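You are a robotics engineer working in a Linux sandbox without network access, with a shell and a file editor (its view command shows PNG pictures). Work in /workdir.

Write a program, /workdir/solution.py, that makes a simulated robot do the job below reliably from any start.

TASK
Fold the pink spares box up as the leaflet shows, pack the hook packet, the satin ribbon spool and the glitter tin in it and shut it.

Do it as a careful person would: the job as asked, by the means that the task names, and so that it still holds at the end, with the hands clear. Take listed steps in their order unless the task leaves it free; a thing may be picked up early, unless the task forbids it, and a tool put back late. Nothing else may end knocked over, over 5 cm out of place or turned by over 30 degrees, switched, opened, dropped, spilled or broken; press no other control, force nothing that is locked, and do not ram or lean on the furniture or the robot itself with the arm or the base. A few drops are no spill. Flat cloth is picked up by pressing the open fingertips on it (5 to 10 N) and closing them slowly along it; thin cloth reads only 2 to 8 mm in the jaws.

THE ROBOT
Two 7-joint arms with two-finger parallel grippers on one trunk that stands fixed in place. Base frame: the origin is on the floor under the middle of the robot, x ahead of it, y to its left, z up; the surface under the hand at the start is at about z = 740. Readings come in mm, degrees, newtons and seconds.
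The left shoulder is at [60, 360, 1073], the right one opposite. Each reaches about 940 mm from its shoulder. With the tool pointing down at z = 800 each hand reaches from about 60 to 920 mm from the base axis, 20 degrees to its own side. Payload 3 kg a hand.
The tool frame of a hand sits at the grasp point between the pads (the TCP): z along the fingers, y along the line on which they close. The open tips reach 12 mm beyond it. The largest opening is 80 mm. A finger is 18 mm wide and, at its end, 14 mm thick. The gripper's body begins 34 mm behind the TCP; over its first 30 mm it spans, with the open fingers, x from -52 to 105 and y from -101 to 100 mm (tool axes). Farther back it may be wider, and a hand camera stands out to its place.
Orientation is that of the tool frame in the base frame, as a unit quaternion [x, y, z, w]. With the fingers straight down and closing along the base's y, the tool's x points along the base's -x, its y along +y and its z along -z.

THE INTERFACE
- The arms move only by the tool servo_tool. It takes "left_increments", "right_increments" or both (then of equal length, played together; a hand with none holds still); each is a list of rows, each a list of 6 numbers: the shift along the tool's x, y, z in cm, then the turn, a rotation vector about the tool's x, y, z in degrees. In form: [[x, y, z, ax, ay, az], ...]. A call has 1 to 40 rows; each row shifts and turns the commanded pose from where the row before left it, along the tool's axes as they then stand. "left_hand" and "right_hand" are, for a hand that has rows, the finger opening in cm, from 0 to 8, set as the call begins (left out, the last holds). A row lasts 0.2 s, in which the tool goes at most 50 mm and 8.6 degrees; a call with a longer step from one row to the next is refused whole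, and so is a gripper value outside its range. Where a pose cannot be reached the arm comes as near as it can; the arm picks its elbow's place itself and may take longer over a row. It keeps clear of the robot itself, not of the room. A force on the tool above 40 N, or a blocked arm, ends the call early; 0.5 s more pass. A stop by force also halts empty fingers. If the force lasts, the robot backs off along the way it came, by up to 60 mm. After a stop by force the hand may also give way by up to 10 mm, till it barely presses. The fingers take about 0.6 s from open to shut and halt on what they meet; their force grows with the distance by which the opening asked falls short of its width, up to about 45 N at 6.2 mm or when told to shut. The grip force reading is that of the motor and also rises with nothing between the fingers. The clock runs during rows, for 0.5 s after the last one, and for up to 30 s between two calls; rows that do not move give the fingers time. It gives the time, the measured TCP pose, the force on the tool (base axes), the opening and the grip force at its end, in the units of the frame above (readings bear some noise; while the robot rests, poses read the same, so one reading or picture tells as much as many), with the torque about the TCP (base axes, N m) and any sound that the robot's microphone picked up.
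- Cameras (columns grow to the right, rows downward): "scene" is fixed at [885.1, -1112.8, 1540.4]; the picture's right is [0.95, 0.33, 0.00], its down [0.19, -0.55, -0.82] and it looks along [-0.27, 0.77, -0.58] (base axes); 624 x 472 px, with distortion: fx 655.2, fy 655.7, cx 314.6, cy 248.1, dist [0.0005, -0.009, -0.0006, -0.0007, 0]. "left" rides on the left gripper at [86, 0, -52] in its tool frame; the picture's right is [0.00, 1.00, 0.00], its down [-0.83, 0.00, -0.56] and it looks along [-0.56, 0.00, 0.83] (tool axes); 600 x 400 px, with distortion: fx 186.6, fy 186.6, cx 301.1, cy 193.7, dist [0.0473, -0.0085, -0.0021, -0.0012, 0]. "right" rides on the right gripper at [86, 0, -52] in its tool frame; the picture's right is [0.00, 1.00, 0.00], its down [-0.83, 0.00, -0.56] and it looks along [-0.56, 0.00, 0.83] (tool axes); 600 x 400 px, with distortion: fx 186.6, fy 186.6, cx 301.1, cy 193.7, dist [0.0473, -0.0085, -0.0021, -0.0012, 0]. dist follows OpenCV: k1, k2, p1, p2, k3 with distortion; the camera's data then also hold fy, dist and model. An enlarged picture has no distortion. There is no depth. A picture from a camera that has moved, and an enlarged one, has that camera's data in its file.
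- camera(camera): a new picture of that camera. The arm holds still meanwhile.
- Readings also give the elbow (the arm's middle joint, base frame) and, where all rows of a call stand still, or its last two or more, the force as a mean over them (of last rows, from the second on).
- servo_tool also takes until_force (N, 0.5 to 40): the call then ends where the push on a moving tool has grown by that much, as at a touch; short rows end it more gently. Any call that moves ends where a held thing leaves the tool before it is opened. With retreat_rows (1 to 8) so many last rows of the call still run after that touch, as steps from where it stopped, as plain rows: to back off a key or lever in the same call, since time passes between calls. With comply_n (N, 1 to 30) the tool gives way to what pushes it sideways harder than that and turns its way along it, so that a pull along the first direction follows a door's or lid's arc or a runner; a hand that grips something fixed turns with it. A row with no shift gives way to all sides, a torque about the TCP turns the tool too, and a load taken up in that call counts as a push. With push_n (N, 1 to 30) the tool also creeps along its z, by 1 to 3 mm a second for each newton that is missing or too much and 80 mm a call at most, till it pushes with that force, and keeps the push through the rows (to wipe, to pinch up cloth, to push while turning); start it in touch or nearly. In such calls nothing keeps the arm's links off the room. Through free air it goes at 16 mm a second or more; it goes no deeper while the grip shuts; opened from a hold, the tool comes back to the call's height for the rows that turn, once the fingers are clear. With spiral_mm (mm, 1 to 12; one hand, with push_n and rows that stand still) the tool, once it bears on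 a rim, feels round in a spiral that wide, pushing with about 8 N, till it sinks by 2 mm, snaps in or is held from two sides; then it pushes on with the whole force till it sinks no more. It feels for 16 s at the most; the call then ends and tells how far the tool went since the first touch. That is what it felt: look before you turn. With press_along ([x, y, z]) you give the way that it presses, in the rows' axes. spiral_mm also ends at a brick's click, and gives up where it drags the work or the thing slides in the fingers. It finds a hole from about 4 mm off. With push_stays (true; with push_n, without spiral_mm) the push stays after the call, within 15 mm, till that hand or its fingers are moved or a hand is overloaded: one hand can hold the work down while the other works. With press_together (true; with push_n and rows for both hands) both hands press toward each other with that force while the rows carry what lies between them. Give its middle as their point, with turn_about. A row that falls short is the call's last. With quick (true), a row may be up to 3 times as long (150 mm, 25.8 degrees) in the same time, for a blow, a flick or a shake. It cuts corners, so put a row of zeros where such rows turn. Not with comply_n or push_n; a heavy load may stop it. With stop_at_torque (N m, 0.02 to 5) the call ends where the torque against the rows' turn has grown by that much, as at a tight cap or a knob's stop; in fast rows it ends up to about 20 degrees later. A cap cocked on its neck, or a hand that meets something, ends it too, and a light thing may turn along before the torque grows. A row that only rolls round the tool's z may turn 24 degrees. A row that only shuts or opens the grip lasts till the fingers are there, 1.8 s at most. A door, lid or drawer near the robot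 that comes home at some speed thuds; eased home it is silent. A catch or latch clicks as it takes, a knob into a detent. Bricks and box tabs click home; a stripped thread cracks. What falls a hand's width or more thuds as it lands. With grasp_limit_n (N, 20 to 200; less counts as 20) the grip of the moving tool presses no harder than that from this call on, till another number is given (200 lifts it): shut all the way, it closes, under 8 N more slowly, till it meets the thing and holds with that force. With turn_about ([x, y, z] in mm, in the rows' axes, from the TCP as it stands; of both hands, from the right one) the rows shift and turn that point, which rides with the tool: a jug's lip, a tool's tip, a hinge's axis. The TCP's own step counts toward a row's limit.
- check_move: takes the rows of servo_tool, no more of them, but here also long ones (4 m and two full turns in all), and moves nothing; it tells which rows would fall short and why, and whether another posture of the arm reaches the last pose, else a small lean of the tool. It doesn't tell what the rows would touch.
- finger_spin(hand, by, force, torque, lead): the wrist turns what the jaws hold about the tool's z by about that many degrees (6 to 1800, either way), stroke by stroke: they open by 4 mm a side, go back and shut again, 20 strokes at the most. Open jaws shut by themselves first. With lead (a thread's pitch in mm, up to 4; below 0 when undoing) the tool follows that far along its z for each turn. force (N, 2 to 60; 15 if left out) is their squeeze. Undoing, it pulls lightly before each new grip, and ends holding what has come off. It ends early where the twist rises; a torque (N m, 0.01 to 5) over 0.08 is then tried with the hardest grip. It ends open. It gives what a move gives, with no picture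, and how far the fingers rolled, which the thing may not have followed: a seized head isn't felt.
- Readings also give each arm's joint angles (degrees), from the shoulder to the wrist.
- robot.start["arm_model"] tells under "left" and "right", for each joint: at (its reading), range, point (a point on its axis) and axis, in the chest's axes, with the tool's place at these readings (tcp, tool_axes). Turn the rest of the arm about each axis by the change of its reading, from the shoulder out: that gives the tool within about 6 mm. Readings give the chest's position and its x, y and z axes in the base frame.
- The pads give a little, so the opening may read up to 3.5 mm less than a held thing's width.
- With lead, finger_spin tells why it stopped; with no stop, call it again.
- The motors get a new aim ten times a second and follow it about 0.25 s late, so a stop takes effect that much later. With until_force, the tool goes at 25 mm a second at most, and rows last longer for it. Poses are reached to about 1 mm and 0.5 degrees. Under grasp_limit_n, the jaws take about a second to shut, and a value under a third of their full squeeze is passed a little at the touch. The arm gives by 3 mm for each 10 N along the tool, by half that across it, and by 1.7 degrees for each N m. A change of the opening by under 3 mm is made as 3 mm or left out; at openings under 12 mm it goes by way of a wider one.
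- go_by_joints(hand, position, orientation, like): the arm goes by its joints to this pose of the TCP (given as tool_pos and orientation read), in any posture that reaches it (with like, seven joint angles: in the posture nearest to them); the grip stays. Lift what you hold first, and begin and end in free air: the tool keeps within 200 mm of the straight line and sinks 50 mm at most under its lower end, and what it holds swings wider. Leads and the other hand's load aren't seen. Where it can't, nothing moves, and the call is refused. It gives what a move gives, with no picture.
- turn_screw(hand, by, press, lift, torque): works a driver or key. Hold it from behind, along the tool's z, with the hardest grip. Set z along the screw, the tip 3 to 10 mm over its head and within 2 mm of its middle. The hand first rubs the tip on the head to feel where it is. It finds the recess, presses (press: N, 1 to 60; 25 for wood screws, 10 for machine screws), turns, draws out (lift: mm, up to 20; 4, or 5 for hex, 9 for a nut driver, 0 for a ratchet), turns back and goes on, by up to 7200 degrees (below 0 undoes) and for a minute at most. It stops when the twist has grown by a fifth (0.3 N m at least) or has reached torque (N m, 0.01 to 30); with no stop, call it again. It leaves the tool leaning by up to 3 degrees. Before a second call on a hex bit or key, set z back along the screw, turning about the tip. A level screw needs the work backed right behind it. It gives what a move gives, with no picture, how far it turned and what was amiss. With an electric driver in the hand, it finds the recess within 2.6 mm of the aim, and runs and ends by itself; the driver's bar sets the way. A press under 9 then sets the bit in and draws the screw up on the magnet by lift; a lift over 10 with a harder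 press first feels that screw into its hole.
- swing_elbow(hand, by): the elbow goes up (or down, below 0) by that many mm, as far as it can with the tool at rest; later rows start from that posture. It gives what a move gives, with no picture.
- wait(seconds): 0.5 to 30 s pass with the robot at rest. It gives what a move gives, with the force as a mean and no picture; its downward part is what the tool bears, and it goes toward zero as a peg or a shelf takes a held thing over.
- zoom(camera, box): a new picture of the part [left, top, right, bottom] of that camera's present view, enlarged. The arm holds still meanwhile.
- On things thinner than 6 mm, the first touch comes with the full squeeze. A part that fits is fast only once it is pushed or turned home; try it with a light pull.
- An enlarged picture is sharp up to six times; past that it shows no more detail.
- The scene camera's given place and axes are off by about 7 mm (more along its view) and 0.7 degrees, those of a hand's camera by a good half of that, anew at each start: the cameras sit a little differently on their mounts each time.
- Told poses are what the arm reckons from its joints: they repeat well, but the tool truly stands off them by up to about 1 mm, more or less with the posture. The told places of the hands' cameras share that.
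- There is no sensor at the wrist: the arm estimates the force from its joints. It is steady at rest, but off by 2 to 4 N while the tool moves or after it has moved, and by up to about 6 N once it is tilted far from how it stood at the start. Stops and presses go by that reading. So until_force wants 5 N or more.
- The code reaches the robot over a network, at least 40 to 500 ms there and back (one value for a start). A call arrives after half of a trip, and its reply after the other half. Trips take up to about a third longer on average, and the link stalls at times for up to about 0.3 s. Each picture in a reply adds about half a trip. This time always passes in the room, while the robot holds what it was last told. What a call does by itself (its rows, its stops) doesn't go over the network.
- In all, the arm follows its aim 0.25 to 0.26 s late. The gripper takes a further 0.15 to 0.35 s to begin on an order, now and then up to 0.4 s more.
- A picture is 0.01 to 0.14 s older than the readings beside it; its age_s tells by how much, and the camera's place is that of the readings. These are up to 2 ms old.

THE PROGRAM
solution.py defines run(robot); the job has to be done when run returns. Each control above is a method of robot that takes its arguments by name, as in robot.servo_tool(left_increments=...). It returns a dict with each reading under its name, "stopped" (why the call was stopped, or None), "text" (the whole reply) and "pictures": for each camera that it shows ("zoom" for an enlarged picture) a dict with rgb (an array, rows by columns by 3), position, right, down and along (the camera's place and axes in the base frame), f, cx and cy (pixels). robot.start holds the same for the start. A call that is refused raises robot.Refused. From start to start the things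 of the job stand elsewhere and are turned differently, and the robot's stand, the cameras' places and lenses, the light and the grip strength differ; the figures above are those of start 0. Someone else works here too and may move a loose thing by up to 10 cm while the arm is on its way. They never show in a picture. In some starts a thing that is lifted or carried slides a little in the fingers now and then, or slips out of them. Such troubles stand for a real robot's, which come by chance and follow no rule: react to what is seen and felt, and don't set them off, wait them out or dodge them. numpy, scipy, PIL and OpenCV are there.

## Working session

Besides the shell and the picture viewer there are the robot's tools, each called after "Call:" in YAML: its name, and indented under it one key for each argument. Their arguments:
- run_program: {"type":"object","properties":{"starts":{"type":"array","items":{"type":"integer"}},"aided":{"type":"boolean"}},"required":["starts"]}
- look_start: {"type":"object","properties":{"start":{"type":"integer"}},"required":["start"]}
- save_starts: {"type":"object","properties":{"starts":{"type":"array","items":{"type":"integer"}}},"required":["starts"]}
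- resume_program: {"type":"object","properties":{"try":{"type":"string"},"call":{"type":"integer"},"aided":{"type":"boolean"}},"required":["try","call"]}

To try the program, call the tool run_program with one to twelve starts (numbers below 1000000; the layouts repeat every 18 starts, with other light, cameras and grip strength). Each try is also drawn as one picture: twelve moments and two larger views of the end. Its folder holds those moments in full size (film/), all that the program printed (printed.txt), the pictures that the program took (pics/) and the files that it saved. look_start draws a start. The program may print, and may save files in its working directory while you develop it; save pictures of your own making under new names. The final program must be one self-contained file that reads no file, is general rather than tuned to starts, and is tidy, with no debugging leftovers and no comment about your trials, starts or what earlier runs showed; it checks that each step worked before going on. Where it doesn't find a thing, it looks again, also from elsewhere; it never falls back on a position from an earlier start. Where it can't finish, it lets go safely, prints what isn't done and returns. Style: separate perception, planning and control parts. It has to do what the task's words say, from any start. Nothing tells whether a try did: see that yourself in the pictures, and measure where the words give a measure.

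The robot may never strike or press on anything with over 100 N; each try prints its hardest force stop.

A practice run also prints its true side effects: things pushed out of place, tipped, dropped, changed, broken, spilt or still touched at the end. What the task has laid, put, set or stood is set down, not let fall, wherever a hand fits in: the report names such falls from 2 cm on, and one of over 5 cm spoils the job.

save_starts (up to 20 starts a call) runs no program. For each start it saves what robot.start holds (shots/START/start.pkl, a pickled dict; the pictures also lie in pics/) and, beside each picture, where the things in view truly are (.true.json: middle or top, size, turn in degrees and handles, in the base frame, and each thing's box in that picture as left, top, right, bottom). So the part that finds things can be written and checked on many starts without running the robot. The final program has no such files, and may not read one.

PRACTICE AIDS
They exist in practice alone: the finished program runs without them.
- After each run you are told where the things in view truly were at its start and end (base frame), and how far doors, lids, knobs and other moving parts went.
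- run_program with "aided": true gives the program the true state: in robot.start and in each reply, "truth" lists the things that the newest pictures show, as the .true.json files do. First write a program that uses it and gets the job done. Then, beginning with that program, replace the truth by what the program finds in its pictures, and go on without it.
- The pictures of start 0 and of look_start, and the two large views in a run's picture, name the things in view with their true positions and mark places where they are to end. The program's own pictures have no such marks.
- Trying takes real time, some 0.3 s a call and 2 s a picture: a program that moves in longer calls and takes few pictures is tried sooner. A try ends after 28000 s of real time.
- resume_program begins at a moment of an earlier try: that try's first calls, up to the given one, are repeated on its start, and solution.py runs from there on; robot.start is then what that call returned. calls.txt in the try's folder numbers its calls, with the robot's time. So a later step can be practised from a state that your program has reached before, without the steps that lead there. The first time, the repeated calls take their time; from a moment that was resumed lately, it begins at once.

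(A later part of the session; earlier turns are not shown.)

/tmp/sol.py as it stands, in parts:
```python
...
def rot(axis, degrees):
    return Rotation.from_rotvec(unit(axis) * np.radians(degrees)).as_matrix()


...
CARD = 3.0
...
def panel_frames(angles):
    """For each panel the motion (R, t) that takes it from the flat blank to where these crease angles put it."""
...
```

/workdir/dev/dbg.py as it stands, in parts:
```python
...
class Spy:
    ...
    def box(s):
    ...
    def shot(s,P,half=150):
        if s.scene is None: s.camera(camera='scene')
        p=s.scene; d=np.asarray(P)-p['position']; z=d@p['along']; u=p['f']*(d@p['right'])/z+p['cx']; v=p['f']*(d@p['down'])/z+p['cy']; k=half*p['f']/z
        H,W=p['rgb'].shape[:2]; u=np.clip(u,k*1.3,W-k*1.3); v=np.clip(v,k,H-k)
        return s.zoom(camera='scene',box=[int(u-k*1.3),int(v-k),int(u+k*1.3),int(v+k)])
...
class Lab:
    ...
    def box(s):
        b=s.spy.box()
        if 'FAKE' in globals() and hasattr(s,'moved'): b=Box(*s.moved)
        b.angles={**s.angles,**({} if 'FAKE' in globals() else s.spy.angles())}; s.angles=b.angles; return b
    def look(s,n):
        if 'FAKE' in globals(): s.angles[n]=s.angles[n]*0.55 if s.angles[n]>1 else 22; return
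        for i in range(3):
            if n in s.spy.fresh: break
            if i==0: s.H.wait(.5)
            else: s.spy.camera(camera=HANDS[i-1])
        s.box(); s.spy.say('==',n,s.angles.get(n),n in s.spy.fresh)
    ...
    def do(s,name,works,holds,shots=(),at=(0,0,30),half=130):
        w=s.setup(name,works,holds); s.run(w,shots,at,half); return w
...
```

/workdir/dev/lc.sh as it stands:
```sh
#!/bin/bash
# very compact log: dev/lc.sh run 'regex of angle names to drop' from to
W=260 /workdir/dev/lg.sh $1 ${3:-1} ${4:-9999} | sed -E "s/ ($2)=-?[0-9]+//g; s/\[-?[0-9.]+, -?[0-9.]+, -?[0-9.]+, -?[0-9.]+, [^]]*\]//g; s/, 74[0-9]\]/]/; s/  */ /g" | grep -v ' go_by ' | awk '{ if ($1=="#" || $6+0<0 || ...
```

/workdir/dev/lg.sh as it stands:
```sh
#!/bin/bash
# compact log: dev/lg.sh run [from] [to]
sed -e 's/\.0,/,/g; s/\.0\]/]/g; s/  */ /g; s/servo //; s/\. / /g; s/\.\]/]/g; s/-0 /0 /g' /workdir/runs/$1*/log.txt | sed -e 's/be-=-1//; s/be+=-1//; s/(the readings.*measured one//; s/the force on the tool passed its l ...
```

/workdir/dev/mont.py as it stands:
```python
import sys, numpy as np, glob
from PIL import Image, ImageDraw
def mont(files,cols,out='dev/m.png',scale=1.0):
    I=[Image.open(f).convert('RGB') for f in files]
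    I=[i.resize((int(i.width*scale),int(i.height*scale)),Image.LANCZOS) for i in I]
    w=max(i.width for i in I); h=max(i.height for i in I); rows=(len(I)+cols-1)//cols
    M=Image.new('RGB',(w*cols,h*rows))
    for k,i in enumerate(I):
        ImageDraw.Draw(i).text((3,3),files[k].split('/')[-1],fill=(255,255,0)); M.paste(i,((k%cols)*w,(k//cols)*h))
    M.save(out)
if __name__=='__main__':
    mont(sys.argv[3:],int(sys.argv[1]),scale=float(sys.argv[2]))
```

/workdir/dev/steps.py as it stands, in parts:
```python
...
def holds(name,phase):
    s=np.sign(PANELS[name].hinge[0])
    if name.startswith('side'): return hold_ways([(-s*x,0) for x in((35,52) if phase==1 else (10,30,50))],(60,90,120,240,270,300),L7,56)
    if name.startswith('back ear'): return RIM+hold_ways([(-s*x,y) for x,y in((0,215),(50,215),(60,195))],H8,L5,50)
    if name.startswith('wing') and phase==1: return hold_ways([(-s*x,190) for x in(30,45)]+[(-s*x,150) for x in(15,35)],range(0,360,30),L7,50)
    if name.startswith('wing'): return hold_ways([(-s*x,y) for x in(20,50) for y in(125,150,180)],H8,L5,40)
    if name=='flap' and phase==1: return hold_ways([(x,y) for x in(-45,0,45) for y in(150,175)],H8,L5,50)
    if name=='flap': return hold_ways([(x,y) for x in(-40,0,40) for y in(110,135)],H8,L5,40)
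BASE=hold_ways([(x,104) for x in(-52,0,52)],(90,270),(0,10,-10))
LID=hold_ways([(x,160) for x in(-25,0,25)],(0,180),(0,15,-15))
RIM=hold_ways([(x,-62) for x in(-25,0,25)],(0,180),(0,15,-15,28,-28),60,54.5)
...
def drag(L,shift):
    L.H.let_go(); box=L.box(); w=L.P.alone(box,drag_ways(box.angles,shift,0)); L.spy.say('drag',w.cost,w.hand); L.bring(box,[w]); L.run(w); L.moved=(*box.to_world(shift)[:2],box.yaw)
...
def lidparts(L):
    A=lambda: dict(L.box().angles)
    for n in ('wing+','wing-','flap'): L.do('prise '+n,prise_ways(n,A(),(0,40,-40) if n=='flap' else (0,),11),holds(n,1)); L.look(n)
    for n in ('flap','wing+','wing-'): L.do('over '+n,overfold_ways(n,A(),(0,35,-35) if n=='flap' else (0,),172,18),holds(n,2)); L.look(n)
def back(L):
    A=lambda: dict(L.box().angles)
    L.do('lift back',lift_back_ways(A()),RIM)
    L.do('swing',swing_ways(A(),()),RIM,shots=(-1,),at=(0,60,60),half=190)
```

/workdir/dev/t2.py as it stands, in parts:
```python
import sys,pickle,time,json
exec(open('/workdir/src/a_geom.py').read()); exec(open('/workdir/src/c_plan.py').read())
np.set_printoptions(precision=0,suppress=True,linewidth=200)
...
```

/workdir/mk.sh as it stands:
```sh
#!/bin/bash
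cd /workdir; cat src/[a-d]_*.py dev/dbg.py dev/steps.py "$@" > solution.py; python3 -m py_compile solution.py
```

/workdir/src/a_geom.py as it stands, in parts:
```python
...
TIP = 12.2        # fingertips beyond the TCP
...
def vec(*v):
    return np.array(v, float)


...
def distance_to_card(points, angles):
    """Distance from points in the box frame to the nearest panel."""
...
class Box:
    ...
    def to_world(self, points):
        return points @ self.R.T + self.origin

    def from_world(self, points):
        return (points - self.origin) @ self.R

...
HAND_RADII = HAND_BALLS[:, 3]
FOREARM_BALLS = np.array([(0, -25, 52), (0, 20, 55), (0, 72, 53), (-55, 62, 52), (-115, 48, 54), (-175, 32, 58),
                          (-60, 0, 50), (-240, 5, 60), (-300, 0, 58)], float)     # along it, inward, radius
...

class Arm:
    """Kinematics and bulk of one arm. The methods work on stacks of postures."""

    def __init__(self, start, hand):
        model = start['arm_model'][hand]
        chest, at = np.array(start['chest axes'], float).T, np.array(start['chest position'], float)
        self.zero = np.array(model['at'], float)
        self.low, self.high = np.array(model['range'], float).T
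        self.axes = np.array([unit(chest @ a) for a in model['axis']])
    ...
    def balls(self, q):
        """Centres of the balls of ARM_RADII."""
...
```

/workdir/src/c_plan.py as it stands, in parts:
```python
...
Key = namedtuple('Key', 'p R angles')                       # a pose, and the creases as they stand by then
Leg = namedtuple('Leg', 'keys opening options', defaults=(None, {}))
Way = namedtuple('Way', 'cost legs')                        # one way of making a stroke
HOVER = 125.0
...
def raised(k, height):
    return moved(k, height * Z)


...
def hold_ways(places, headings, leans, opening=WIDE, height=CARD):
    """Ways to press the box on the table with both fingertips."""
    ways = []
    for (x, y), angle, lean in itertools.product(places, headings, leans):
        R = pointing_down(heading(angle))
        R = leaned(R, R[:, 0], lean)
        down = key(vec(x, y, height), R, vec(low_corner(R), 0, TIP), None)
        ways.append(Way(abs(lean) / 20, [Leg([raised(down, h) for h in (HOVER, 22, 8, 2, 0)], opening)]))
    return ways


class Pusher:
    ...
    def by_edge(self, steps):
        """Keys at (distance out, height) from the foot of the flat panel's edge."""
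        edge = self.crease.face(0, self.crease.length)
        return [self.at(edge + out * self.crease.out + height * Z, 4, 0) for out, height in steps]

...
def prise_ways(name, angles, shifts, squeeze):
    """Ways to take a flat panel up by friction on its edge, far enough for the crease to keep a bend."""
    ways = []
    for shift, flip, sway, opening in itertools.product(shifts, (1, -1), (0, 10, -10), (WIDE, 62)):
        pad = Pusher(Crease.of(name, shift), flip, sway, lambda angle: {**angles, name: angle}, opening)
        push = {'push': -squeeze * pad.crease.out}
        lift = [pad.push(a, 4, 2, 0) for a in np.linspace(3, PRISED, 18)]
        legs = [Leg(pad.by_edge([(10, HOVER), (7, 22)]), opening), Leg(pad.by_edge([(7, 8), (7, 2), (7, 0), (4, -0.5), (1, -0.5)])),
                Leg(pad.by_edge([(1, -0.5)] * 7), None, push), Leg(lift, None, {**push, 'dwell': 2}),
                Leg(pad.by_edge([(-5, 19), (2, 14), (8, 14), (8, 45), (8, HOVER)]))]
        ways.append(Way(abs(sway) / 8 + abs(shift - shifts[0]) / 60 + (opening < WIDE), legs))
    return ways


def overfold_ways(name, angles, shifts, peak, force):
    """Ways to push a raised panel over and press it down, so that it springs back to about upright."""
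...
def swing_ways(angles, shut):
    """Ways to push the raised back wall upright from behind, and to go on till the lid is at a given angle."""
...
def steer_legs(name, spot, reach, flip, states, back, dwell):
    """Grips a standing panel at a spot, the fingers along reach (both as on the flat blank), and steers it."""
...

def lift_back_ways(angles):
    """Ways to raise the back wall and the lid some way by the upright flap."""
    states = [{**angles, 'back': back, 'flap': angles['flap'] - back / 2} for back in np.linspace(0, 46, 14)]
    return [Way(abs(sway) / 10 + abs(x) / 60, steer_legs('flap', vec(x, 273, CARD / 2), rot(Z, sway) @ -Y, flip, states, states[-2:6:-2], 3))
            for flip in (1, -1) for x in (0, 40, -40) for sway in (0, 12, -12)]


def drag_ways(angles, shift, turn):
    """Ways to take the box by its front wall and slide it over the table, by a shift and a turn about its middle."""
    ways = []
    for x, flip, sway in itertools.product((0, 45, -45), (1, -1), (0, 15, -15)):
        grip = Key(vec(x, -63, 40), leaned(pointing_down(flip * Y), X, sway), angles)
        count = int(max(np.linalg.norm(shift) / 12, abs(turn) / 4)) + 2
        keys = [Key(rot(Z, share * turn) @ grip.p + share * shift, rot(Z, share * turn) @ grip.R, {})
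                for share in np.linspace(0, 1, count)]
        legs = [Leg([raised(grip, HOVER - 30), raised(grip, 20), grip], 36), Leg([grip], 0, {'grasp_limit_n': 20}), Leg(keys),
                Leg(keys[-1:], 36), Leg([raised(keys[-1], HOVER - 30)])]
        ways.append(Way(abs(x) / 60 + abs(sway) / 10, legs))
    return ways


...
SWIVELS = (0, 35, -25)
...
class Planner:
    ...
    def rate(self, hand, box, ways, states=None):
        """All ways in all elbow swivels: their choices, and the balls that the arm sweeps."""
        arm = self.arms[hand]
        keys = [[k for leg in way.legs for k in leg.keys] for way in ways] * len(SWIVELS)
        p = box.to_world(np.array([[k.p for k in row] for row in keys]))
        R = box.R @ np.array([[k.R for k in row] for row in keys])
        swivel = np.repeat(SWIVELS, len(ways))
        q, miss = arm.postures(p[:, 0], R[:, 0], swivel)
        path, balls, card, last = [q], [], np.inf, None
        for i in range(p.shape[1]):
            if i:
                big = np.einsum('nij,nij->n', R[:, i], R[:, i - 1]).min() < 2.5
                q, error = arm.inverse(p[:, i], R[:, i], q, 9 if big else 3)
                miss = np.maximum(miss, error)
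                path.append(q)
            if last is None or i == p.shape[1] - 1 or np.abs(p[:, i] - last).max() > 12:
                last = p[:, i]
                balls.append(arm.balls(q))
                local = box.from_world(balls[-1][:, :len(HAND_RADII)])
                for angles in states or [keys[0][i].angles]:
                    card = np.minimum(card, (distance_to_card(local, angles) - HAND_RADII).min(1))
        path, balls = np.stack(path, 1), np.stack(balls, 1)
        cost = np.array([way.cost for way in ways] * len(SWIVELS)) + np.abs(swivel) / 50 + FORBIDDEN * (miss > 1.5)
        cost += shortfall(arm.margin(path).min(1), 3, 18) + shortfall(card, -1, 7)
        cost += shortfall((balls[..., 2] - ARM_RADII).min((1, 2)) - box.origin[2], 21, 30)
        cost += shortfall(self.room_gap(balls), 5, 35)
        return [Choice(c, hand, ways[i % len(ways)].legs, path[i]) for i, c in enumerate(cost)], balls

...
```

Call:
resume_program:
  try: "047_start1"
  call: 165
  aided: true

```text
start 1: the program ran to its end; ended at 559 s after 73 calls; force stops 0; side effects: spares box back is still touched; spares box lid is still touched; spares box left dust is still touched; picture: runs/048_start1/film.png
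truly, at the start (base frame, mm): pink spares box middle [542.0, 85.0, 741.0], turned 68.0 degrees; hook packet middle [822.0, 257.0, 749.0], turned 169.0 degrees; pink spares box inside top [540.0, 85.0, 743.0], turned 68.0 degrees; satin ribbon spool middle [524.0, 282.0, 749.0], turned 26.0 degrees; glitter tin middle [732.0, 210.0, 749.0], turned 6.0 degrees; box leaflet middle [590.0, 434.0, 873.0], turned 0.0 degrees; pink spares box left side middle [500.0, -20.0, 741.0], turned to -0.0 degrees (shut 90.0, open 0.0); pink spares box left front ear middle [586.0, -54.0, 741.0], turned to -0.0 degrees (shut 90.0, open 0.0); pink spares box left back ear middle [415.0, 15.0, 741.0], turned to 0.0 degrees (shut 90.0, open 0.0); pink spares box front wall middle [627.0, 50.0, 741.0], turned to -0.0 degrees (shut 90.0, open 0.0); pink spares box wall top middle [654.0, 39.0, 741.0], turned to -0.0 degrees (shut 90.0, open 0.0); pink spares box inner wall middle [680.0, 29.0, 741.0], turned to -0.0 degrees (shut 90.0, open 0.0); pink spares box back wall middle [456.0, 119.0, 741.0], turned to -0.0 degrees (shut 90.0, open 0.0); pink spares box left lid wing middle [335.0, 59.0, 741.0], turned to 0.0 degrees (shut 90.0, open 0.0); pink spares box lid middle [375.0, 151.0, 741.0], turned to -0.0 degrees (shut 90.0, open 0.0); pink spares box right side middle [583.0, 189.0, 741.0], turned to -0.0 degrees (shut 90.0, open 0.0)
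truly, at the end (base frame, mm): pink spares box middle [633.0, 26.0, 742.0], turned 58.0 degrees; hook packet middle [822.0, 257.0, 749.0], turned 169.0 degrees; pink spares box inside top [631.0, 27.0, 743.0], turned 58.0 degrees; satin ribbon spool middle [524.0, 282.0, 749.0], turned 26.0 degrees; glitter tin middle [732.0, 210.0, 749.0], turned 6.0 degrees; pink spares box left lid wing middle [436.0, 55.0, 760.0], turned to 99.2 degrees (shut 90.0, open 0.0); pink spares box back wall middle [554.0, 74.0, 741.0], turned to -0.1 degrees (shut 90.0, open 0.0); pink spares box right back ear middle [608.0, 110.0, 767.0], turned to 84.3 degrees (shut 90.0, open 0.0); pink spares box lid middle [480.0, 120.0, 741.0], turned to 0.1 degrees (shut 90.0, open 0.0); pink spares box right lid wing middle [519.0, 189.0, 760.0], turned to 99.7 degrees (shut 90.0, open 0.0); pink spares box left back ear middle [546.0, 11.0, 768.0], turned to 84.2 degrees (shut 90.0, open 0.0); pink spares box lid flap middle [416.0, 160.0, 757.0], turned to 47.1 degrees (shut 90.0, open 0.0); pink spares box right side middle [679.0, 100.0, 767.0], turned to 89.0 degrees (shut 90.0, open 0.0); pink spares box left side middle [587.0, -48.0, 767.0], turned to 89.0 degrees (shut 90.0, open 0.0); pink spares box inner wall middle [684.0, -5.0, 768.0], turned to 93.5 degrees (shut 90.0, open 0.0); pink spares box front wall middle [690.0, -9.0, 767.0], turned to 89.4 degrees (shut 90.0, open 0.0)
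truly, parts that move: pink spares box left side turns from 90 (shut) to 0 (open) degrees: -0 at the start, -0 to 89.1 on the way, 89 at the end; pink spares box left front ear turns from 90 (shut) to 0 (open) degrees: -0 at the start, -0 to -0 on the way, -0 at the end; pink spares box left back ear turns from 90 (shut) to 0 (open) degrees: 0 at the start, 0 to 84.4 on the way, 84.2 at the end; pink spares box front wall turns from 90 (shut) to 0 (open) degrees: -0 at the start, -0 to 89.5 on the way, 89.4 at the end; pink spares box wall top turns from 90 (shut) to 0 (open) degrees: -0 at the start, -0 to 88.1 on the way, 85.7 at the end; pink spares box inner wall turns from 90 (shut) to 0 (open) degrees: -0 at the start, -0 to 93.5 on the way, 93.5 at the end; pink spares box back wall turns from 90 (shut) to 0 (open) degrees: -0 at the start, -1 to -0 on the way, -0.1 at the end; pink spares box left lid wing turns from 90 (shut) to 0 (open) degrees: 0 at the start, 0 to 99.2 on the way, 99.2 at the end
```

```bash
cd /workdir; dev/lc.sh 048 'front|fe.|inner|top|side.|be.'
```

```text
# prise wing+ cost 7.5 gap 16 left 1.0 1.9 hold [-43.4 192.8 17.8] [0.5 0.8 0.4] 
4 385s r 7 [434.1 61.9 757.8] F [0 -2 2] w 49.7 | [629, 32] 69.0
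5 386s r 4 [434 62 757.3] F [-7 -7 27] w 49.7 | [629, 32] 69.0
7 390s l 4 [485.3 198.4 777.4] F [1 1 2] w 62.4 | [629, 33] 69.0
8 392s l 5 [483.1 193 755.1] F [1 1 2] w 62.4 | [629, 33] 69.0
9 394s l 7 [482.5 190.4 754.9] F [5 9 4] w 64.5 | [629, 33] 69.0
10 398s l 18 [474.3 170.9 785.4] F [1 3 2] w 62.4 | [629, 33] 69.0 wing+=5
11 401s wait r 0 [434.3 62.4 757.2] F [-8 -5 27] w 49.7 | [630, 33] 69.0 wing+=5
# == wing+ 4.8 True
# prise wing- cost 6.4 gap 18 right 1.0 2.0 hold [ 34.9 149.9 18.2] [-0.7 -0.4 0.6] 
17 420s l 7 [504.1 121.1 758.6] F [2 3 1] w 50.4 | [629, 32] 69.0 wing+=5
18 421s l 4 [504.4 121.2 757.7] F [-2 3 28] w 50.7 | [629, 32] 69.0 wing+=5
21 426s r 4 [410.4 8.8 776.5] F [ 0 0 -0] w 61.6 | [629, 32] 69.0 wing+=5
22 428s r 5 [412.7 13.7 755 ] F [-2 -4 3] w 62.4 | [629, 32] 69.0 wing+=5
23 430s r 7 [413.8 16.4 754.4] F [ -4 -10 6] w 64.0 | [629, 32] 69.0 wing+=5
24 434s r 18 [421.5 36.5 784.2] F [0 0 1] w 61.6 | [630, 33] 68.0 wing+=5 wing-=10
25 437s wait r 0 [421.5 36.4 784.3] F [0 0 1] w 61.6 | [630, 33] 68.0 wing+=5 wing-=10
# == wing- 9.5 True
# prise flap cost 4.5 gap 20 left 0.8 1.6 hold [-41.6 153.4 17.4] [-0.7 -0.7 -0.3] 
30 452s r 7 [471 49.5 757.1] F [ 1 -1 1] w 49.9 | [629, 33] 68.0 wing+=5 wing-=10
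31 454s r 4 [472.2 50.4 756.8] F [-7 -5 29] w 50.4 | [629, 34] 68.0 wing+=5 wing-=10
33 459s l 4 [411 163.6 776.9] F [2 1 2] w 80.1 | [629, 34] 68.0 wing+=5 wing-=10
34 460s l 5 [417 161.1 755.6] F [-3 1 5] w 80.1 | [629, 34] 68.0 wing+=5 wing-=10
35 462s l 7 [418.1 161.2 755.2] F [-9 4 8] w 80.1 | [630, 34] 68.0 wing+=5 wing-=10
36 467s l 18 [443.6 150.7 784.7] F [0 1 1] w 80.1 | [633, 31] 67.0 flap=8 wing+=5 wing-=10
37 469s wait r 0 [475.5 49.8 756.9] F [-1 -7 29] w 50.4 | [633, 31] 67.0 flap=8 wing+=5 wing-=10
# == flap 8.2 True
# over flap cost 2.7 gap 32 left 1.1 1.6 hold [-40 114.8 17.4] [0 -1 -0.3] 
42 482s r 7 [512.2 38.5 757.5] F [1 0 1] w 39.8 | [630, 31] 68.0 flap=8 wing+=5 wing-=10
43 483s r 4 [512.8 39 756.7] F [-8 -6 30] w 40.3 | [631, 31] 68.0 flap=8 wing+=5 wing-=10
46 490s l 6 [352.7 146.1 752.9] F [ 1 0 1] w 0.0 | [631, 32] 68.0 flap=8 wing+=5 wing-=10
47 495s l 22 [418.5 123.3 756.2] F [-21 21 5] w 0.0 | [646, 15] 64.0 flap=83 lid=3 wing+=5 wing-=10
48 500s l 22 [419.1 123 753.5] F [-22 23 16] w 0.0 | [647, 15] 64.0 flap=84 lid=1 wing+=5 wing-=10
# == flap 47.3 True
# over wing+ cost 0.6 gap 38 left 0.6 0.0 hold [-50 125 15.2] [-0.7 -0.7 0 ] 
55 515s r 7 [509.6 27.5 755.3] F [0 -1 2] w 39.8 | [639, 18] 64.0 flap=47 wing+=5 wing-=10
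56 517s r 4 [510.2 27.7 754.9] F [-6 -8 29] w 40.6 | [639, 18] 64.0 flap=47 wing+=5 wing-=10
58 522s l 6 [525.9 231.5 752.5] F [ 2 -1 4] w 0.0 | [639, 19] 64.0 flap=47 wing+=5 wing-=10
59 527s l 22 [491.6 161.4 761.8] F [3 3 6] w 0.0 | [639, 19] 64.0 flap=47 wing+=163 wing-=10
60 532s l 22 [491.5 160.8 759.3] F [-1 4 17] w 0.0 | [639, 19] 64.0 flap=47 wing+=172 wing-=10
# == wing+ 99.7 True
# over wing- cost 1.0 gap 29 right 0.0 1.0 hold [ 50 125 15.2] [ 0.7 -0.7 0 ] 
66 547s l 7 [548.6 118.1 755.1] F [1 1 5] w 40.0 | [632, 26] 59.0 flap=47 wing+=101 wing-=10
67 549s l 4 [548.7 118.1 754.7] F [-6 4 29] w 40.0 | [632, 26] 59.0 flap=47 wing+=100 wing-=10
69 554s r 6 [390.5 7.5 753.1] F [-1 0 1] w 0.0 | [632, 26] 59.0 flap=47 wing+=100 wing-=10
70 557s r 22 [419.2 52.8 785.8] F [-2 -2 -0] w 0.0 right ha:row 14 (row 14: the arm would meet the other arm; short by 4.0 mm and 0.0 degrees) | [633, 26] 58.0 flap=47 wi
71 558s l 4 [550.3 118.1 754.8] F [-4 6 28] w 40.0 | [633, 26] 58.0 flap=47 wing+=100 wing-=99
# LEG FAILED 1 angles: 
right_elbow: [228, -210.1, 1310.1]
left joints allow a turn about the tool's z of: [110, 0]
chest position: [-0.6, -0.1, 1073]
chest axes: [[1, 0, 0.0006], [0, 1, 0.0001], [-0.0006, -0.0001, 1]]
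stops so far: 3, the hardest at 46 N
```

```bash
cd /workdir; W=420 dev/lg.sh 048 | sed -E 's/ (front|fe.|inner|top|side.|be.)=-?[0-9]+//g' | sed -n '/^60 /,/^70 /p'; grep -n "would meet" runs/04[78]*/printed.txt | head -3; grep -n "joint angles" -A0 dev/dbg.py | cut -c1-600 | head -3
```

```text
60 532s l 22 [491.5 160.8 759.3] F [-1 4 17] w 0.0 | [639, 19, 741] 64.0 flap=47 wing+=172 wing-=10
61 535s l 10 [510 201.3 874.8] F [ 0 0 -0] w 0.0 | [639, 19, 742] 64.0 flap=47 wing+=100 wing-=10
# == wing+ 99.7 True
# over wing- cost 1.0 gap 29 right 0.0 1.0 hold [ 50 125 15.2] [ 0.7 -0.7 0 ] 
62 538s r 6 [509.4 26.9 867.1] F [0 0 -1] w 39.8 | [639, 19, 742] 64.0 flap=47 wing+=100 wing-=10
63 541s r 11 [ 492.6 -298.5 1090.9] F [ 0 0 -0] w 39.8 | [639, 19, 742] 64.0 flap=47 wing+=100 wing-=10
64 543s go_by l 0 [507.6 104.9 963.9] F [ 1 0 2] w 0.0 | [639, 19, 742] 64.0 flap=47 wing+=100 wing-=10
65 545s l 4 [548.7 118.5 880.2] F [0 0 2] w 0.0 | [639, 19, 742] 64.0 flap=47 wing+=100 wing-=10
66 547s l 7 [548.6 118.1 755.1] F [1 1 5] w 40.0 | [632, 26, 741] 59.0 flap=47 wing+=101 wing-=10
67 549s l 4 [548.7 118.1 754.7] F [-6 4 29] w 40.0 | [632, 26, 742] 59.0 flap=47 wing+=100 wing-=10
68 552s r 10 [401.1 -22.8 878.6] F [0 -1 -0] w 39.8 | [632, 26, 742] 59.0 flap=47 wing+=100 wing-=10
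69 554s r 6 [390.5 7.5 753.1] F [-1 0 1] w 0.0 | [632, 26, 742] 59.0 flap=47 wing+=100 wing-=10
70 557s r 22 [419.2 52.8 785.8] F [-2 -2 -0] w 0.0 right ha:row 14 (row 14: the arm would meet the other arm; short by 4.0 mm and 0.0 degrees) | [633, 26, 742] 58.0 flap=47 wing+=100 wing-=99
41:                print(s.n,f"{r['time']:.0f}s",name[:5],h[0],len(k.get(h+'_increments',[])),np.array(r[h+'_tool_pos']),'F',np.array(r[h+'_ft_force']).round(),'w',r[h+'_grip_width'],(r['stopped'] or '')[:170],*([r['left_joint angles'],r['right_joint angles']] if r['stopped'] else []),*[e[:150] for e in extra if e[:20]!=(r['stopped'] or '')[:20]],*[kk[:8]+':'+str(v)[:120] for kk,v in r.items() if 'out of reach' in kk or 'sound' in kk or 'hear' in kk],'|',bx.get('centre'),bx.get('yaw'),bx.get('tilt') or '',s.ang(),file=open('log.txt','a'))
```

```bash
cd /workdir; ls runs/048_start1/film runs/048_start1/pics | tr '\n' ' '; python3 dev/mont.py 2 1 $(ls runs/048_start1/film/* | tail -2) $(ls runs/048_start1/pics/*zoom.png | tail -1)
```

```text
runs/048_start1/film: 00_354s.png 01_379s.png 02_401s.png 03_423s.png 04_446s.png 05_471s.png 06_471s.png 07_500s.png 08_527s.png 09_557s.png 10_559s.png 11_559s.png  runs/048_start1/pics: 292_scene.json 292_scene.png 293_zoom.json 293_zoom.png 
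```

View /workdir/dev/m.png

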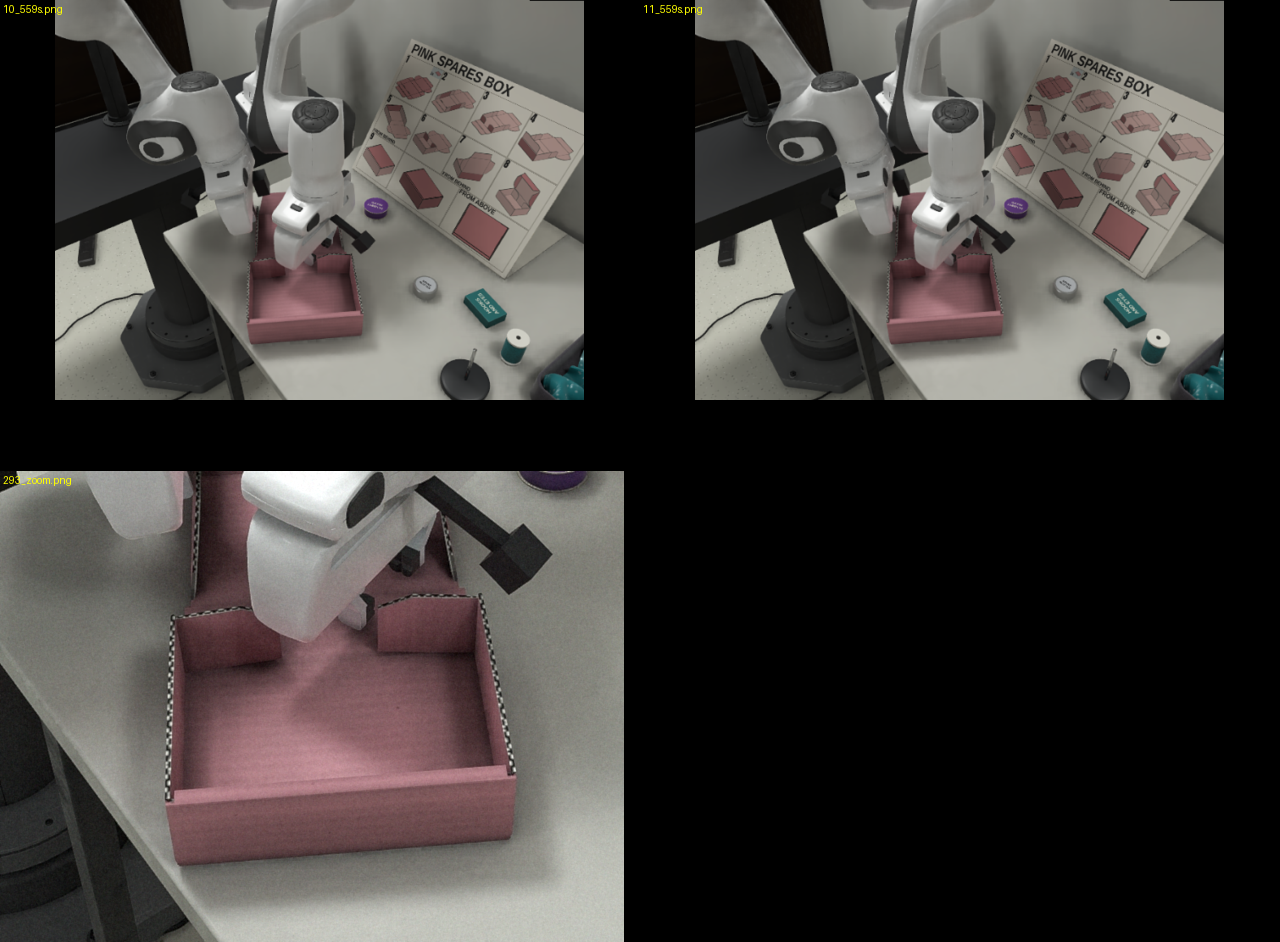

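```bash
cd /workdir
python3 - <<'E'
s=open('src/c_plan.py').read()
s=s.replace('''                local = box.from_world(balls[-1][:, :len(HAND_RADII)])
                for angles in states or [keys[0][i].angles]:
                    card = np.minimum(card, (distance_to_card(local, angles) - HAND_RADII).min(1))
''','''                local, radii = box.from_world(balls[-1][:, :len(HAND_RADII)]), HAND_RADII
                if states:
                    local = np.concatenate([local, box.from_world(p[:, i, None] + fingers @ R[:, i].transpose(0, 2, 1))], 1)
                    radii = np.concatenate([radii, FINGER_RADII])
                for angles in states or [keys[0][i].angles]:
                    card = np.minimum(card, (distance_to_card(local, angles) - radii).min(1))
''').replace("        path, balls, card, last = [q]","        fingers = np.array([finger_balls(way.legs[0].opening) for way in ways] * len(SWIVELS))\n        path, balls, card, last = [q]")
s=s.replace("(HOVER, 22, 8, 2, 0)","(HOVER, 50, 30, 14, 5, 0)")
s=s.replace('''                Leg(pad.by_edge([(1, -0.5)] * 7), None, push), Leg(lift, None, {**push, 'dwell': 2}),
                Leg(pad.by_edge([(-5, 19), (2, 14), (8, 14), (8, 45), (8, HOVER)]))]''','''                Leg(pad.by_edge([(1, -0.5)] * 7), None, push), Leg(lift[:11], None, push),
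                Leg(pad.by_edge([(3, 17), (7, 10), (7, 3), (5, 0), (2, 0)])),
                Leg(pad.by_edge([(2, 0)] * 6), None, again), Leg(lift[:13], None, {**again, 'dwell': 2}),
                Leg(pad.by_edge([(-5, 19), (2, 14), (8, 14), (8, 45), (8, HOVER)]))]''').replace("        push = {'push': -squeeze * pad.crease.out}\n","        push, again = ({'push': -force * pad.crease.out} for force in (squeeze, squeeze - 4))\n")
open('src/c_plan.py','w').write(s)
s=open('src/a_geom.py').read()
s=s.replace("FOREARM_BALLS = ","FINGER_RADII = vec(11, 13, 11, 13)\nFOREARM_BALLS = ",1).replace("class Arm:",'''def finger_balls(opening):
    """Centres (tool frame) of the balls of FINGER_RADII, which fill the fingers above their pads."""
    return np.array([(0, side * (opening / 2 + out), TIP - h) for side in (1, -1) for out, h in ((8, 21), (15, 35))])


class Arm:''')
open('src/a_geom.py','w').write(s)
s=open('dev/steps.py').read()
s=s.replace("if name=='flap' and phase==1: return","if name=='flap': return").replace("    if name=='flap': return hold_ways([(x,y) for x in(-40,0,40) for y in(110,135)],H8,L5,40)\n","")
s=s.replace("for x in(20,50) for y in(125,150,180)],H8,L5,40)","for x in(15,40) for y in(140,165,190)],H8,L5,50)").replace("else (0,),11)","else (0,),13)")
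open('dev/steps.py','w').write(s)
E
cat > dev/x12.py <<'E'
def run(robot):
  try:
    L=Lab(robot); L.H.holding=None
    L.angles={'side+':90,'side-':90,'front ear+':90,'front ear-':90,'front':90,'top':90,'inner':90,'back ear+':85,'back ear-':85,'wing+':100,'wing-':10,'flap':47}
    if 'FAKE' in globals(): drag(L,vec(-25,-100,0))
    A=lambda: dict(L.box().angles)
    for n in ('flap','wing-'): L.do('over '+n,overfold_ways(n,A(),(0,35,-35) if n=='flap' else (0,),172,18),holds(n,2)); L.look(n)
    L.spy.shot(L.box().to_world(vec(0,110,30)),190); drag(L,vec(10,50,0)); back(L)
  except SystemExit: pass
E
./mk.sh dev/x12.py; python3 dev/fake.py 1; sed -n 226,229p runs/048_start1/calls.txt
```

```text
ok 154 s
# drag 0.0 left
# over flap cost 232.8 gap -4 left 1.0 2.7 hold [-45.  154.8  17.4] [-0.  -1.  -0.3] 
# over wing- cost 3.2 gap 23 right 0.0 2.1 hold [ 35.2 165.   17.4] [ 1.  -0.  -0.3] 
# drag 0.0 left
# lift back cost 1.5 gap 32 left 0.1 1.4 hold [-25.  -59.8  69.5] [0.  0.9 0.5] 
# swing cost 4.1 gap 26 right 1.6 2.1 hold [ 25.  -59.8  69.5] [-0.  -0.9 -0.5] 

226 534.8 s servo_tool
227 538.3 s servo_tool
228 541.2 s servo_tool
229 543.1 s go_by_joints
```

```bash
cd /workdir; python3 - <<'E'
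s=open('dev/steps.py').read()
s=s.replace("    if name=='flap': return","    if name=='flap' and phase==2: return hold_ways([(x,y) for x in(-30,0,30) for y in(133,143)],H8,(0,12,-12,22,-22,32,-32),50)\n    if name=='flap': return")
open('dev/steps.py','w').write(s)
E
./mk.sh dev/x12.py; python3 dev/fake.py 1 | head -4
```

```text
ok 154 s
# drag 0.0 left
# over flap cost 9.8 gap 16 left 1.0 4.4 hold [-30.  136.8  17.7] [-0.  -0.9 -0.4] 
# over wing- cost 3.2 gap 23 right 0.0 2.1 hold [ 35.2 165.   17.4] [ 1.  -0.  -0.3] 
```

Call:
resume_program:
  try: "048_start1"
  call: 227
  aided: true

```text
start 1: the program ran to its end; ended at 674 s after 53 calls; force stops 0; side effects: spares box roll is still touched; picture: runs/049_start1/film.png
truly, at the start (base frame, mm): pink spares box middle [542.0, 85.0, 741.0], turned 68.0 degrees; hook packet middle [822.0, 257.0, 749.0], turned 169.0 degrees; pink spares box inside top [540.0, 85.0, 743.0], turned 68.0 degrees; satin ribbon spool middle [524.0, 282.0, 749.0], turned 26.0 degrees; glitter tin middle [732.0, 210.0, 749.0], turned 6.0 degrees; box leaflet middle [590.0, 434.0, 873.0], turned 0.0 degrees; pink spares box left side middle [500.0, -20.0, 741.0], turned to -0.0 degrees (shut 90.0, open 0.0); pink spares box left front ear middle [586.0, -54.0, 741.0], turned to -0.0 degrees (shut 90.0, open 0.0); pink spares box left back ear middle [415.0, 15.0, 741.0], turned to 0.0 degrees (shut 90.0, open 0.0); pink spares box front wall middle [627.0, 50.0, 741.0], turned to -0.0 degrees (shut 90.0, open 0.0); pink spares box wall top middle [654.0, 39.0, 741.0], turned to -0.0 degrees (shut 90.0, open 0.0); pink spares box inner wall middle [680.0, 29.0, 741.0], turned to -0.0 degrees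 (shut 90.0, open 0.0); pink spares box back wall middle [456.0, 119.0, 741.0], turned to -0.0 degrees (shut 90.0, open 0.0); pink spares box left lid wing middle [335.0, 59.0, 741.0], turned to 0.0 degrees (shut 90.0, open 0.0); pink spares box lid middle [375.0, 151.0, 741.0], turned to -0.0 degrees (shut 90.0, open 0.0); pink spares box right side middle [583.0, 189.0, 741.0], turned to -0.0 degrees (shut 90.0, open 0.0)
truly, at the end (base frame, mm): pink spares box middle [603.0, 53.0, 743.0], turned 64.0 degrees; hook packet middle [822.0, 257.0, 749.0], turned 169.0 degrees; pink spares box inside top [602.0, 54.0, 745.0], turned 64.0 degrees; satin ribbon spool middle [524.0, 282.0, 749.0], turned 26.0 degrees; glitter tin middle [732.0, 210.0, 749.0], turned 6.0 degrees; pink spares box wall top middle [661.0, 24.0, 792.0], turned to 89.7 degrees (shut 90.0, open 0.0); pink spares box inner wall middle [657.0, 26.0, 767.0], turned to 89.5 degrees (shut 90.0, open 0.0); pink spares box front wall middle [664.0, 23.0, 767.0], turned to 89.4 degrees (shut 90.0, open 0.0); pink spares box left front ear middle [635.0, -27.0, 767.0], turned to 89.6 degrees (shut 90.0, open 0.0); pink spares box lid flap middle [394.0, 156.0, 806.0], turned to 84.1 degrees (shut 90.0, open 0.0); pink spares box lid middle [445.0, 131.0, 770.0], turned to 1.8 degrees (shut 90.0, open 0.0); pink spares box left side middle [565.0, -25.0, 769.0], turned to 89.3 degrees (shut 90.0, open 0.0); pink spares box right lid wing middle [481.0, 201.0, 789.0], turned to 99.6 degrees (shut 90.0, open 0.0); pink spares box right side middle [642.0, 130.0, 769.0], turned to 89.3 degrees (shut 90.0, open 0.0); pink spares box left back ear middle [519.0, 29.0, 771.0], turned to 84.4 degrees (shut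 90.0, open 0.0); pink spares box right back ear middle [570.0, 134.0, 771.0], turned to 84.5 degrees (shut 90.0, open 0.0)
truly, parts that move: pink spares box left side turns from 90 (shut) to 0 (open) degrees: -0 at the start, -0 to 89.3 on the way, 89.3 at the end; pink spares box left front ear turns from 90 (shut) to 0 (open) degrees: -0 at the start, -0 to 89.9 on the way, 89.6 at the end; pink spares box left back ear turns from 90 (shut) to 0 (open) degrees: 0 at the start, 0 to 84.4 on the way, 84.4 at the end; pink spares box front wall turns from 90 (shut) to 0 (open) degrees: -0 at the start, -0 to 89.9 on the way, 89.4 at the end; pink spares box wall top turns from 90 (shut) to 0 (open) degrees: -0 at the start, -0 to 91.1 on the way, 89.7 at the end; pink spares box inner wall turns from 90 (shut) to 0 (open) degrees: -0 at the start, -0 to 95.2 on the way, 89.5 at the end; pink spares box back wall turns from 90 (shut) to 0 (open) degrees: -0 at the start, -0.7 to 10.3 on the way, 10.3 at the end; pink spares box left lid wing turns from 90 (shut) to 0 (open) degrees: 0 at the start, 0 to 172 on the way, 99.8 at the end
```

```bash
cd /workdir; dev/lc.sh 049 'front|fe.|inner|top|side.|be.'; python3 dev/mont.py 2 1 $(ls runs/049_start1/pics/*zoom.png | tail -2)
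```

```text
# over flap cost 6.6 gap 21 left 1.3 3.7 hold [-30 136.8 17.7] [0 -0.9 -0.4] 
3 549s r 8 [503 51 758] F [ 0 -2 1] w 49.7 | [639, 19] 64.0 flap=47 wing+=100 wing-=10
4 551s r 4 [503.6 51.9 756.9] F [-9 -8 28] w 49.7 | [640, 19] 64.0 flap=47 wing+=100 wing-=10
7 558s l 6 [390.5 178.8 768.3] F [1 0 3] w 0.0 | [640, 20] 64.0 flap=47 wing+=100 wing-=10
8 563s l 22 [457.6 146.7 759.8] F [1 4 5] w 0.0 | [640, 20] 64.0 flap=168 wing+=100 wing-=10
9 568s l 22 [458.1 146.5 758.4] F [-3 5 17] w 0.0 | [641, 20] 64.0 flap=172 wing+=100 wing-=10
# == flap 100.3 True
# over wing- cost 2.4 gap 27 right 0.5 1.7 hold [ 35.2 165 17.4] [ 1 0 -0.3] 
14 584s l 8 [507.8 123.4 757.3] F [0 1 6] w 49.4 | [640, 19] 64.0 flap=100 wing+=100 wing-=10
15 586s l 4 [507.8 123.4 756.9] F [-7 3 28] w 49.4 | [640, 19] 64.0 flap=100 wing+=100 wing-=10
18 593s r 6 [394.4 -20.1 752.4] F [-1 0 2] w 0.0 | [640, 19] 64.0 flap=100 wing+=100 wing-=10
19 598s r 22 [429.2 50.7 761.8] F [-1 -4 7] w 0.0 | [641, 19] 64.0 flap=100 wing+=100 wing-=163
20 604s r 22 [429.6 51.8 759.1] F [-3 -4 18] w 0.0 | [641, 19] 64.0 flap=100 wing+=100 wing-=172
# == wing- 99.9 True
# drag 0.0 left
27 618s l 5 [697.8 -8.9 779.8] F [ 1 -1 2] w 35.6 | [641, 19] 64.0 flap=100 wing-=100
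28 620s l 1 [697.7 -8.8 779.8] F [ 1 -1 2] w 9.6 | [641, 19] 64.0 flap=100 wing-=100
29 621s l 6 [657.2 22.8 779.8] F [ 3 -2 1] w 9.6 | [600, 51] 64.0 wing-=100
30 623s l 1 [657.1 22.9 779.8] F [ 2 -2 1] w 36.4 | [600, 51] 64.0 wing-=100
# lift back cost 1.4 gap 42 left 0.7 0.7 hold [-25 -62 66.7] [0 1 0] 
35 636s r 8 [645 1.5 806.7] F [-2 0 2] w 60.3 | [600, 51] 64.0 wing-=100
36 637s r 4 [646.6 0.8 806 ] F [-6 -5 26] w 60.3 | [601, 51] 64.0 2 wing-=100
38 642s l 4 [408.1 189.9 773.2] F [1 1 2] w 33.5 | [601, 52] 64.0 2 flap=100 wing+=100 wing-=100
39 644s l 1 [407.5 191.3 773.5] F [2 2 3] w 2.9 | [602, 52] 64.0 1 flap=100 wing+=100 wing-=100
41 651s wait r 0 [648.5 1.8 805.8] F [ 0 -2 26] w 60.3 | [602, 52] 64.0 2 flap=73 lid=15 wing+=100 wing-=100
42 652s l 3 [433.1 178.5 854 ] F [ 2 0 3] w 2.9 | [602, 52] 64.0 2 flap=84 lid=7 wing+=100 wing-=100
43 653s l 1 [432.6 178.5 854.5] F [2 0 3] w 29.9 | [602, 52] 64.0 1 flap=84 lid=2 wing+=100 wing-=100
# swing cost 205.9 gap 32 left 203.8 2.1 hold [-25 -59.8 69.5] [0 0.9 0.5] card 5 leg 1 ball 8 at [-63 262 69] {'front': 90, 'top': 91, 'back': 10, 'lid': 0} table 43 mar
47 661s r 8 [645 3.4 809.7] F [-2 1 1] w 60.3 | [601, 51] 64.0 back=10 flap=84 wing+=100
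48 662s r 4 [648 2.7 808.3] F [-7 -5 28] w 60.1 | [602, 52] 64.0 3 back=10 flap=84 wing+=100
50 671s l 4 [360 170.1 828.3] F [ 0 1 -0] w 29.9 | [603, 53] 64.0 2 flap=84 lid=2 wing+=100 wing-=100
51 673s l 3 [362 170.8 763.9] F [-1 0 1] w 0.0 left han:row 3 (row 3: joint 6 at its end (1 is at the shoulder); short by 5.0 mm and 0.0 degrees) | [603, 53] 64.0 1 flap=
52 674s r 4 [648.5 4.1 808.3] F [-3 -2 28] w 60.3 | [603, 53] 64.0 2 flap=84 lid=2 wing+=100 wing-=100
# LEG FAILED 0 oint angles: 
right_elbow: [364.9, -290.9, 1166.2]
right joints allow a turn about the tool's z of: [70, -280]
chest position: [-0.6, -0.1, 1072.9]
chest axes: [[1, 0, 0.0006], [0, 1, 0], [-0.0006, 0, 1]]
stops so far: 3, the hardest at 46 N
```

View /workdir/dev/m.png

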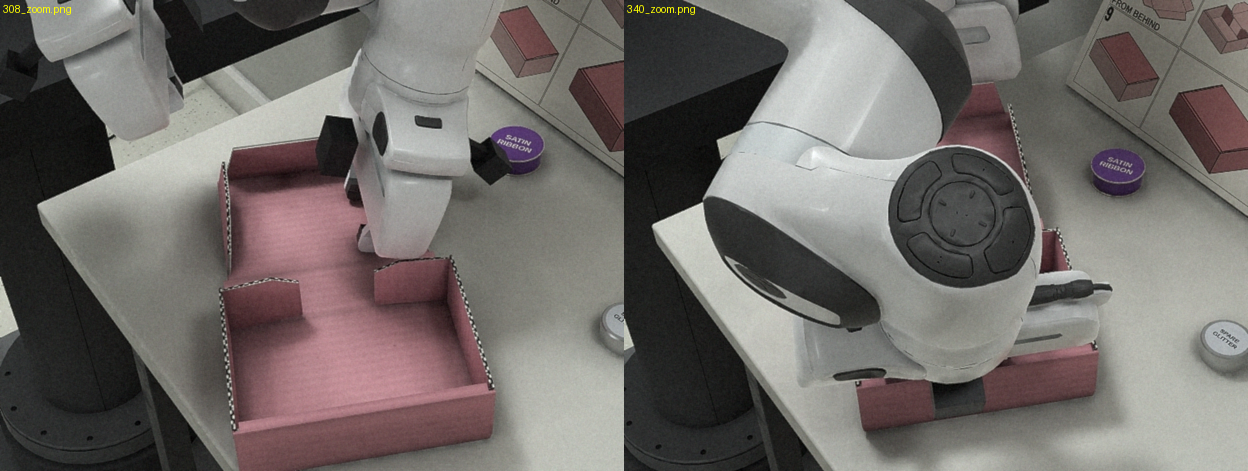

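```bash
cd /workdir
python3 - <<'E'
s=open('src/c_plan.py').read()
a=s.index("def lift_back_ways"); b=s.index("def drag_ways")
s=s[:a]+'''def lift_back_ways(angles):
    """Ways to stand the back wall and the lid up by a wing, which turns a little between the pads."""
    ways = []
    for (name, sign), flip, (first, last) in itertools.product((('wing+', 1), ('wing-', -1)), (1, -1), ((-30, 22), (-30, 8), (-15, 22))):
        def at(back, short=0.0):
            state = {**angles, 'back': back}
            R, t = panel_frames(state)[name]
            reach = rot(Z, sign * (back - np.interp(back, (0, 84), (first, last)))) @ (-sign * X)
            return Key(R @ (vec(sign * 111, 190, CARD / 2) - short * reach) + t, R @ np.column_stack([np.cross(flip * Z, reach), flip * Z, reach]), state)

        start, end = at(angles.get('back', 0)), at(46)
        legs = [Leg([raised(at(angles.get('back', 0), 38), 60), at(angles.get('back', 0), 38), start], 30), Leg([start], 0, {'grasp_limit_n': 20}),
                Leg([at(a) for a in np.linspace(angles.get('back', 0), 84, 24)[1:]], None, {'dwell': 4}),
                Leg([at(a) for a in np.linspace(84, 46, 8)[1:]]), Leg([end], 30), Leg([at(46, 45), raised(at(46, 45), 50)])]
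        ways.append(Way(abs(last - first - 52) / 20, legs))
    return ways


'''+s[b:]
open('src/c_plan.py','w').write(s)
s=open('dev/steps.py').read()
s=s[:s.index("def back(L)")]+'''def back(L):
    A=lambda: dict(L.box().angles)
    L.do('lift back',lift_back_ways(A()),RIM,shots=(2,),at=(0,60,80),half=170); L.look('back')
'''
open('dev/steps.py','w').write(s)
E
cat > dev/x12.py <<'E'
def run(robot):
  try:
    L=Lab(robot); L.H.holding=None
    L.angles={'side+':90,'side-':90,'front ear+':90,'front ear-':90,'front':90,'top':90,'inner':90,'back ear+':85,'back ear-':85,'wing+':100,'wing-':100,'flap':100}
    if 'FAKE' in globals(): L.moved=(600,51,64)
    A=lambda: dict(L.box().angles)
    back(L)
    if 'FAKE' in globals(): L.angles['back']=42
    w=L.do('shut',swing_ways(A(),(20,35,45,55)),RIM,shots=(2,3,4,5),at=(0,0,80),half=150)
  except SystemExit: pass
E
./mk.sh dev/x12.py; python3 dev/fake.py 1; sed -n 257,260p runs/049_start1/calls.txt; W=100 dev/lg.sh 049 | grep -E '^3[0-2] '
```

```text
ok 44 s
# lift back cost 125.4 gap 16 left 119.0 2.1 hold [-25.  -59.8  69.5] [-0.  -0.9 -0.5] card -19 leg 2 ball 0 at [ -8.  64. 176.] {'front': 90, 'top': 90, 'back': 77} table 47 margin 18 room 73 miss 0
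# shut cost 5.2 gap 31 left 4.4 3.9 hold [-25.  -59.8  69.5] [-0.  -0.9 -0.5] 

257 622.9 s servo_tool
258 624.2 s servo_tool
259 627.7 s servo_tool
260 630.7 s go_by_joints
30 623s l 1 [657.1 22.9 779.8] F [ 2 -2 1] w 36.4 | [600, 51, 741] 64.0 be+=85 be-=84 front=90 fe-=9
31 624s l 3 [657.3 22.4 875.1] F [0 0 1] w 36.4 | [600, 51, 741] 64.0 be+=85 be-=84 flap=100 front=9
32 628s l 11 [ 493 298.8 1090.2] F [ 1 0 3] w 36.4 | [600, 51, 741] 64.0 be+=85 be-=84 flap=100 fe-=
```

```bash
cd /workdir; python3 - <<'E'
s=open('src/c_plan.py').read()
a=s.index("def lift_back_ways"); b=s.index("def drag_ways")
s=s[:a]+'''def lift_back_ways(angles):
    """Ways to raise the back wall and the lid some way by a wing."""
    states = [{**angles, 'back': back} for back in np.linspace(angles.get('back', 0), 60, 16)]
    return [Way(abs(sway - 26) / 10, steer_legs(name, vec(sign * 111, 185, CARD / 2), rot(Z, sign * sway) @ (-sign * X), flip, states, states[-2:6:-2], 4))
            for name, sign in (('wing+', 1), ('wing-', -1)) for flip in (1, -1) for sway in (26, 18, 32)]


'''+s[b:]
open('src/c_plan.py','w').write(s)
E
sed -i "s/L.angles\['back'\]=42/L.angles['back']=27/" dev/x12.py; ./mk.sh dev/x12.py; python3 dev/fake.py 1
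```

```text
ok 59 s
# lift back cost 239.9 gap -7 left 0.8 2.1 hold [-25.  -59.8  69.5] [0.  0.9 0.5] 
# shut cost 233.0 gap -2 right 1.6 4.6 hold [ 25.  -59.8  69.5] [-0.  -0.9 -0.5] 
```

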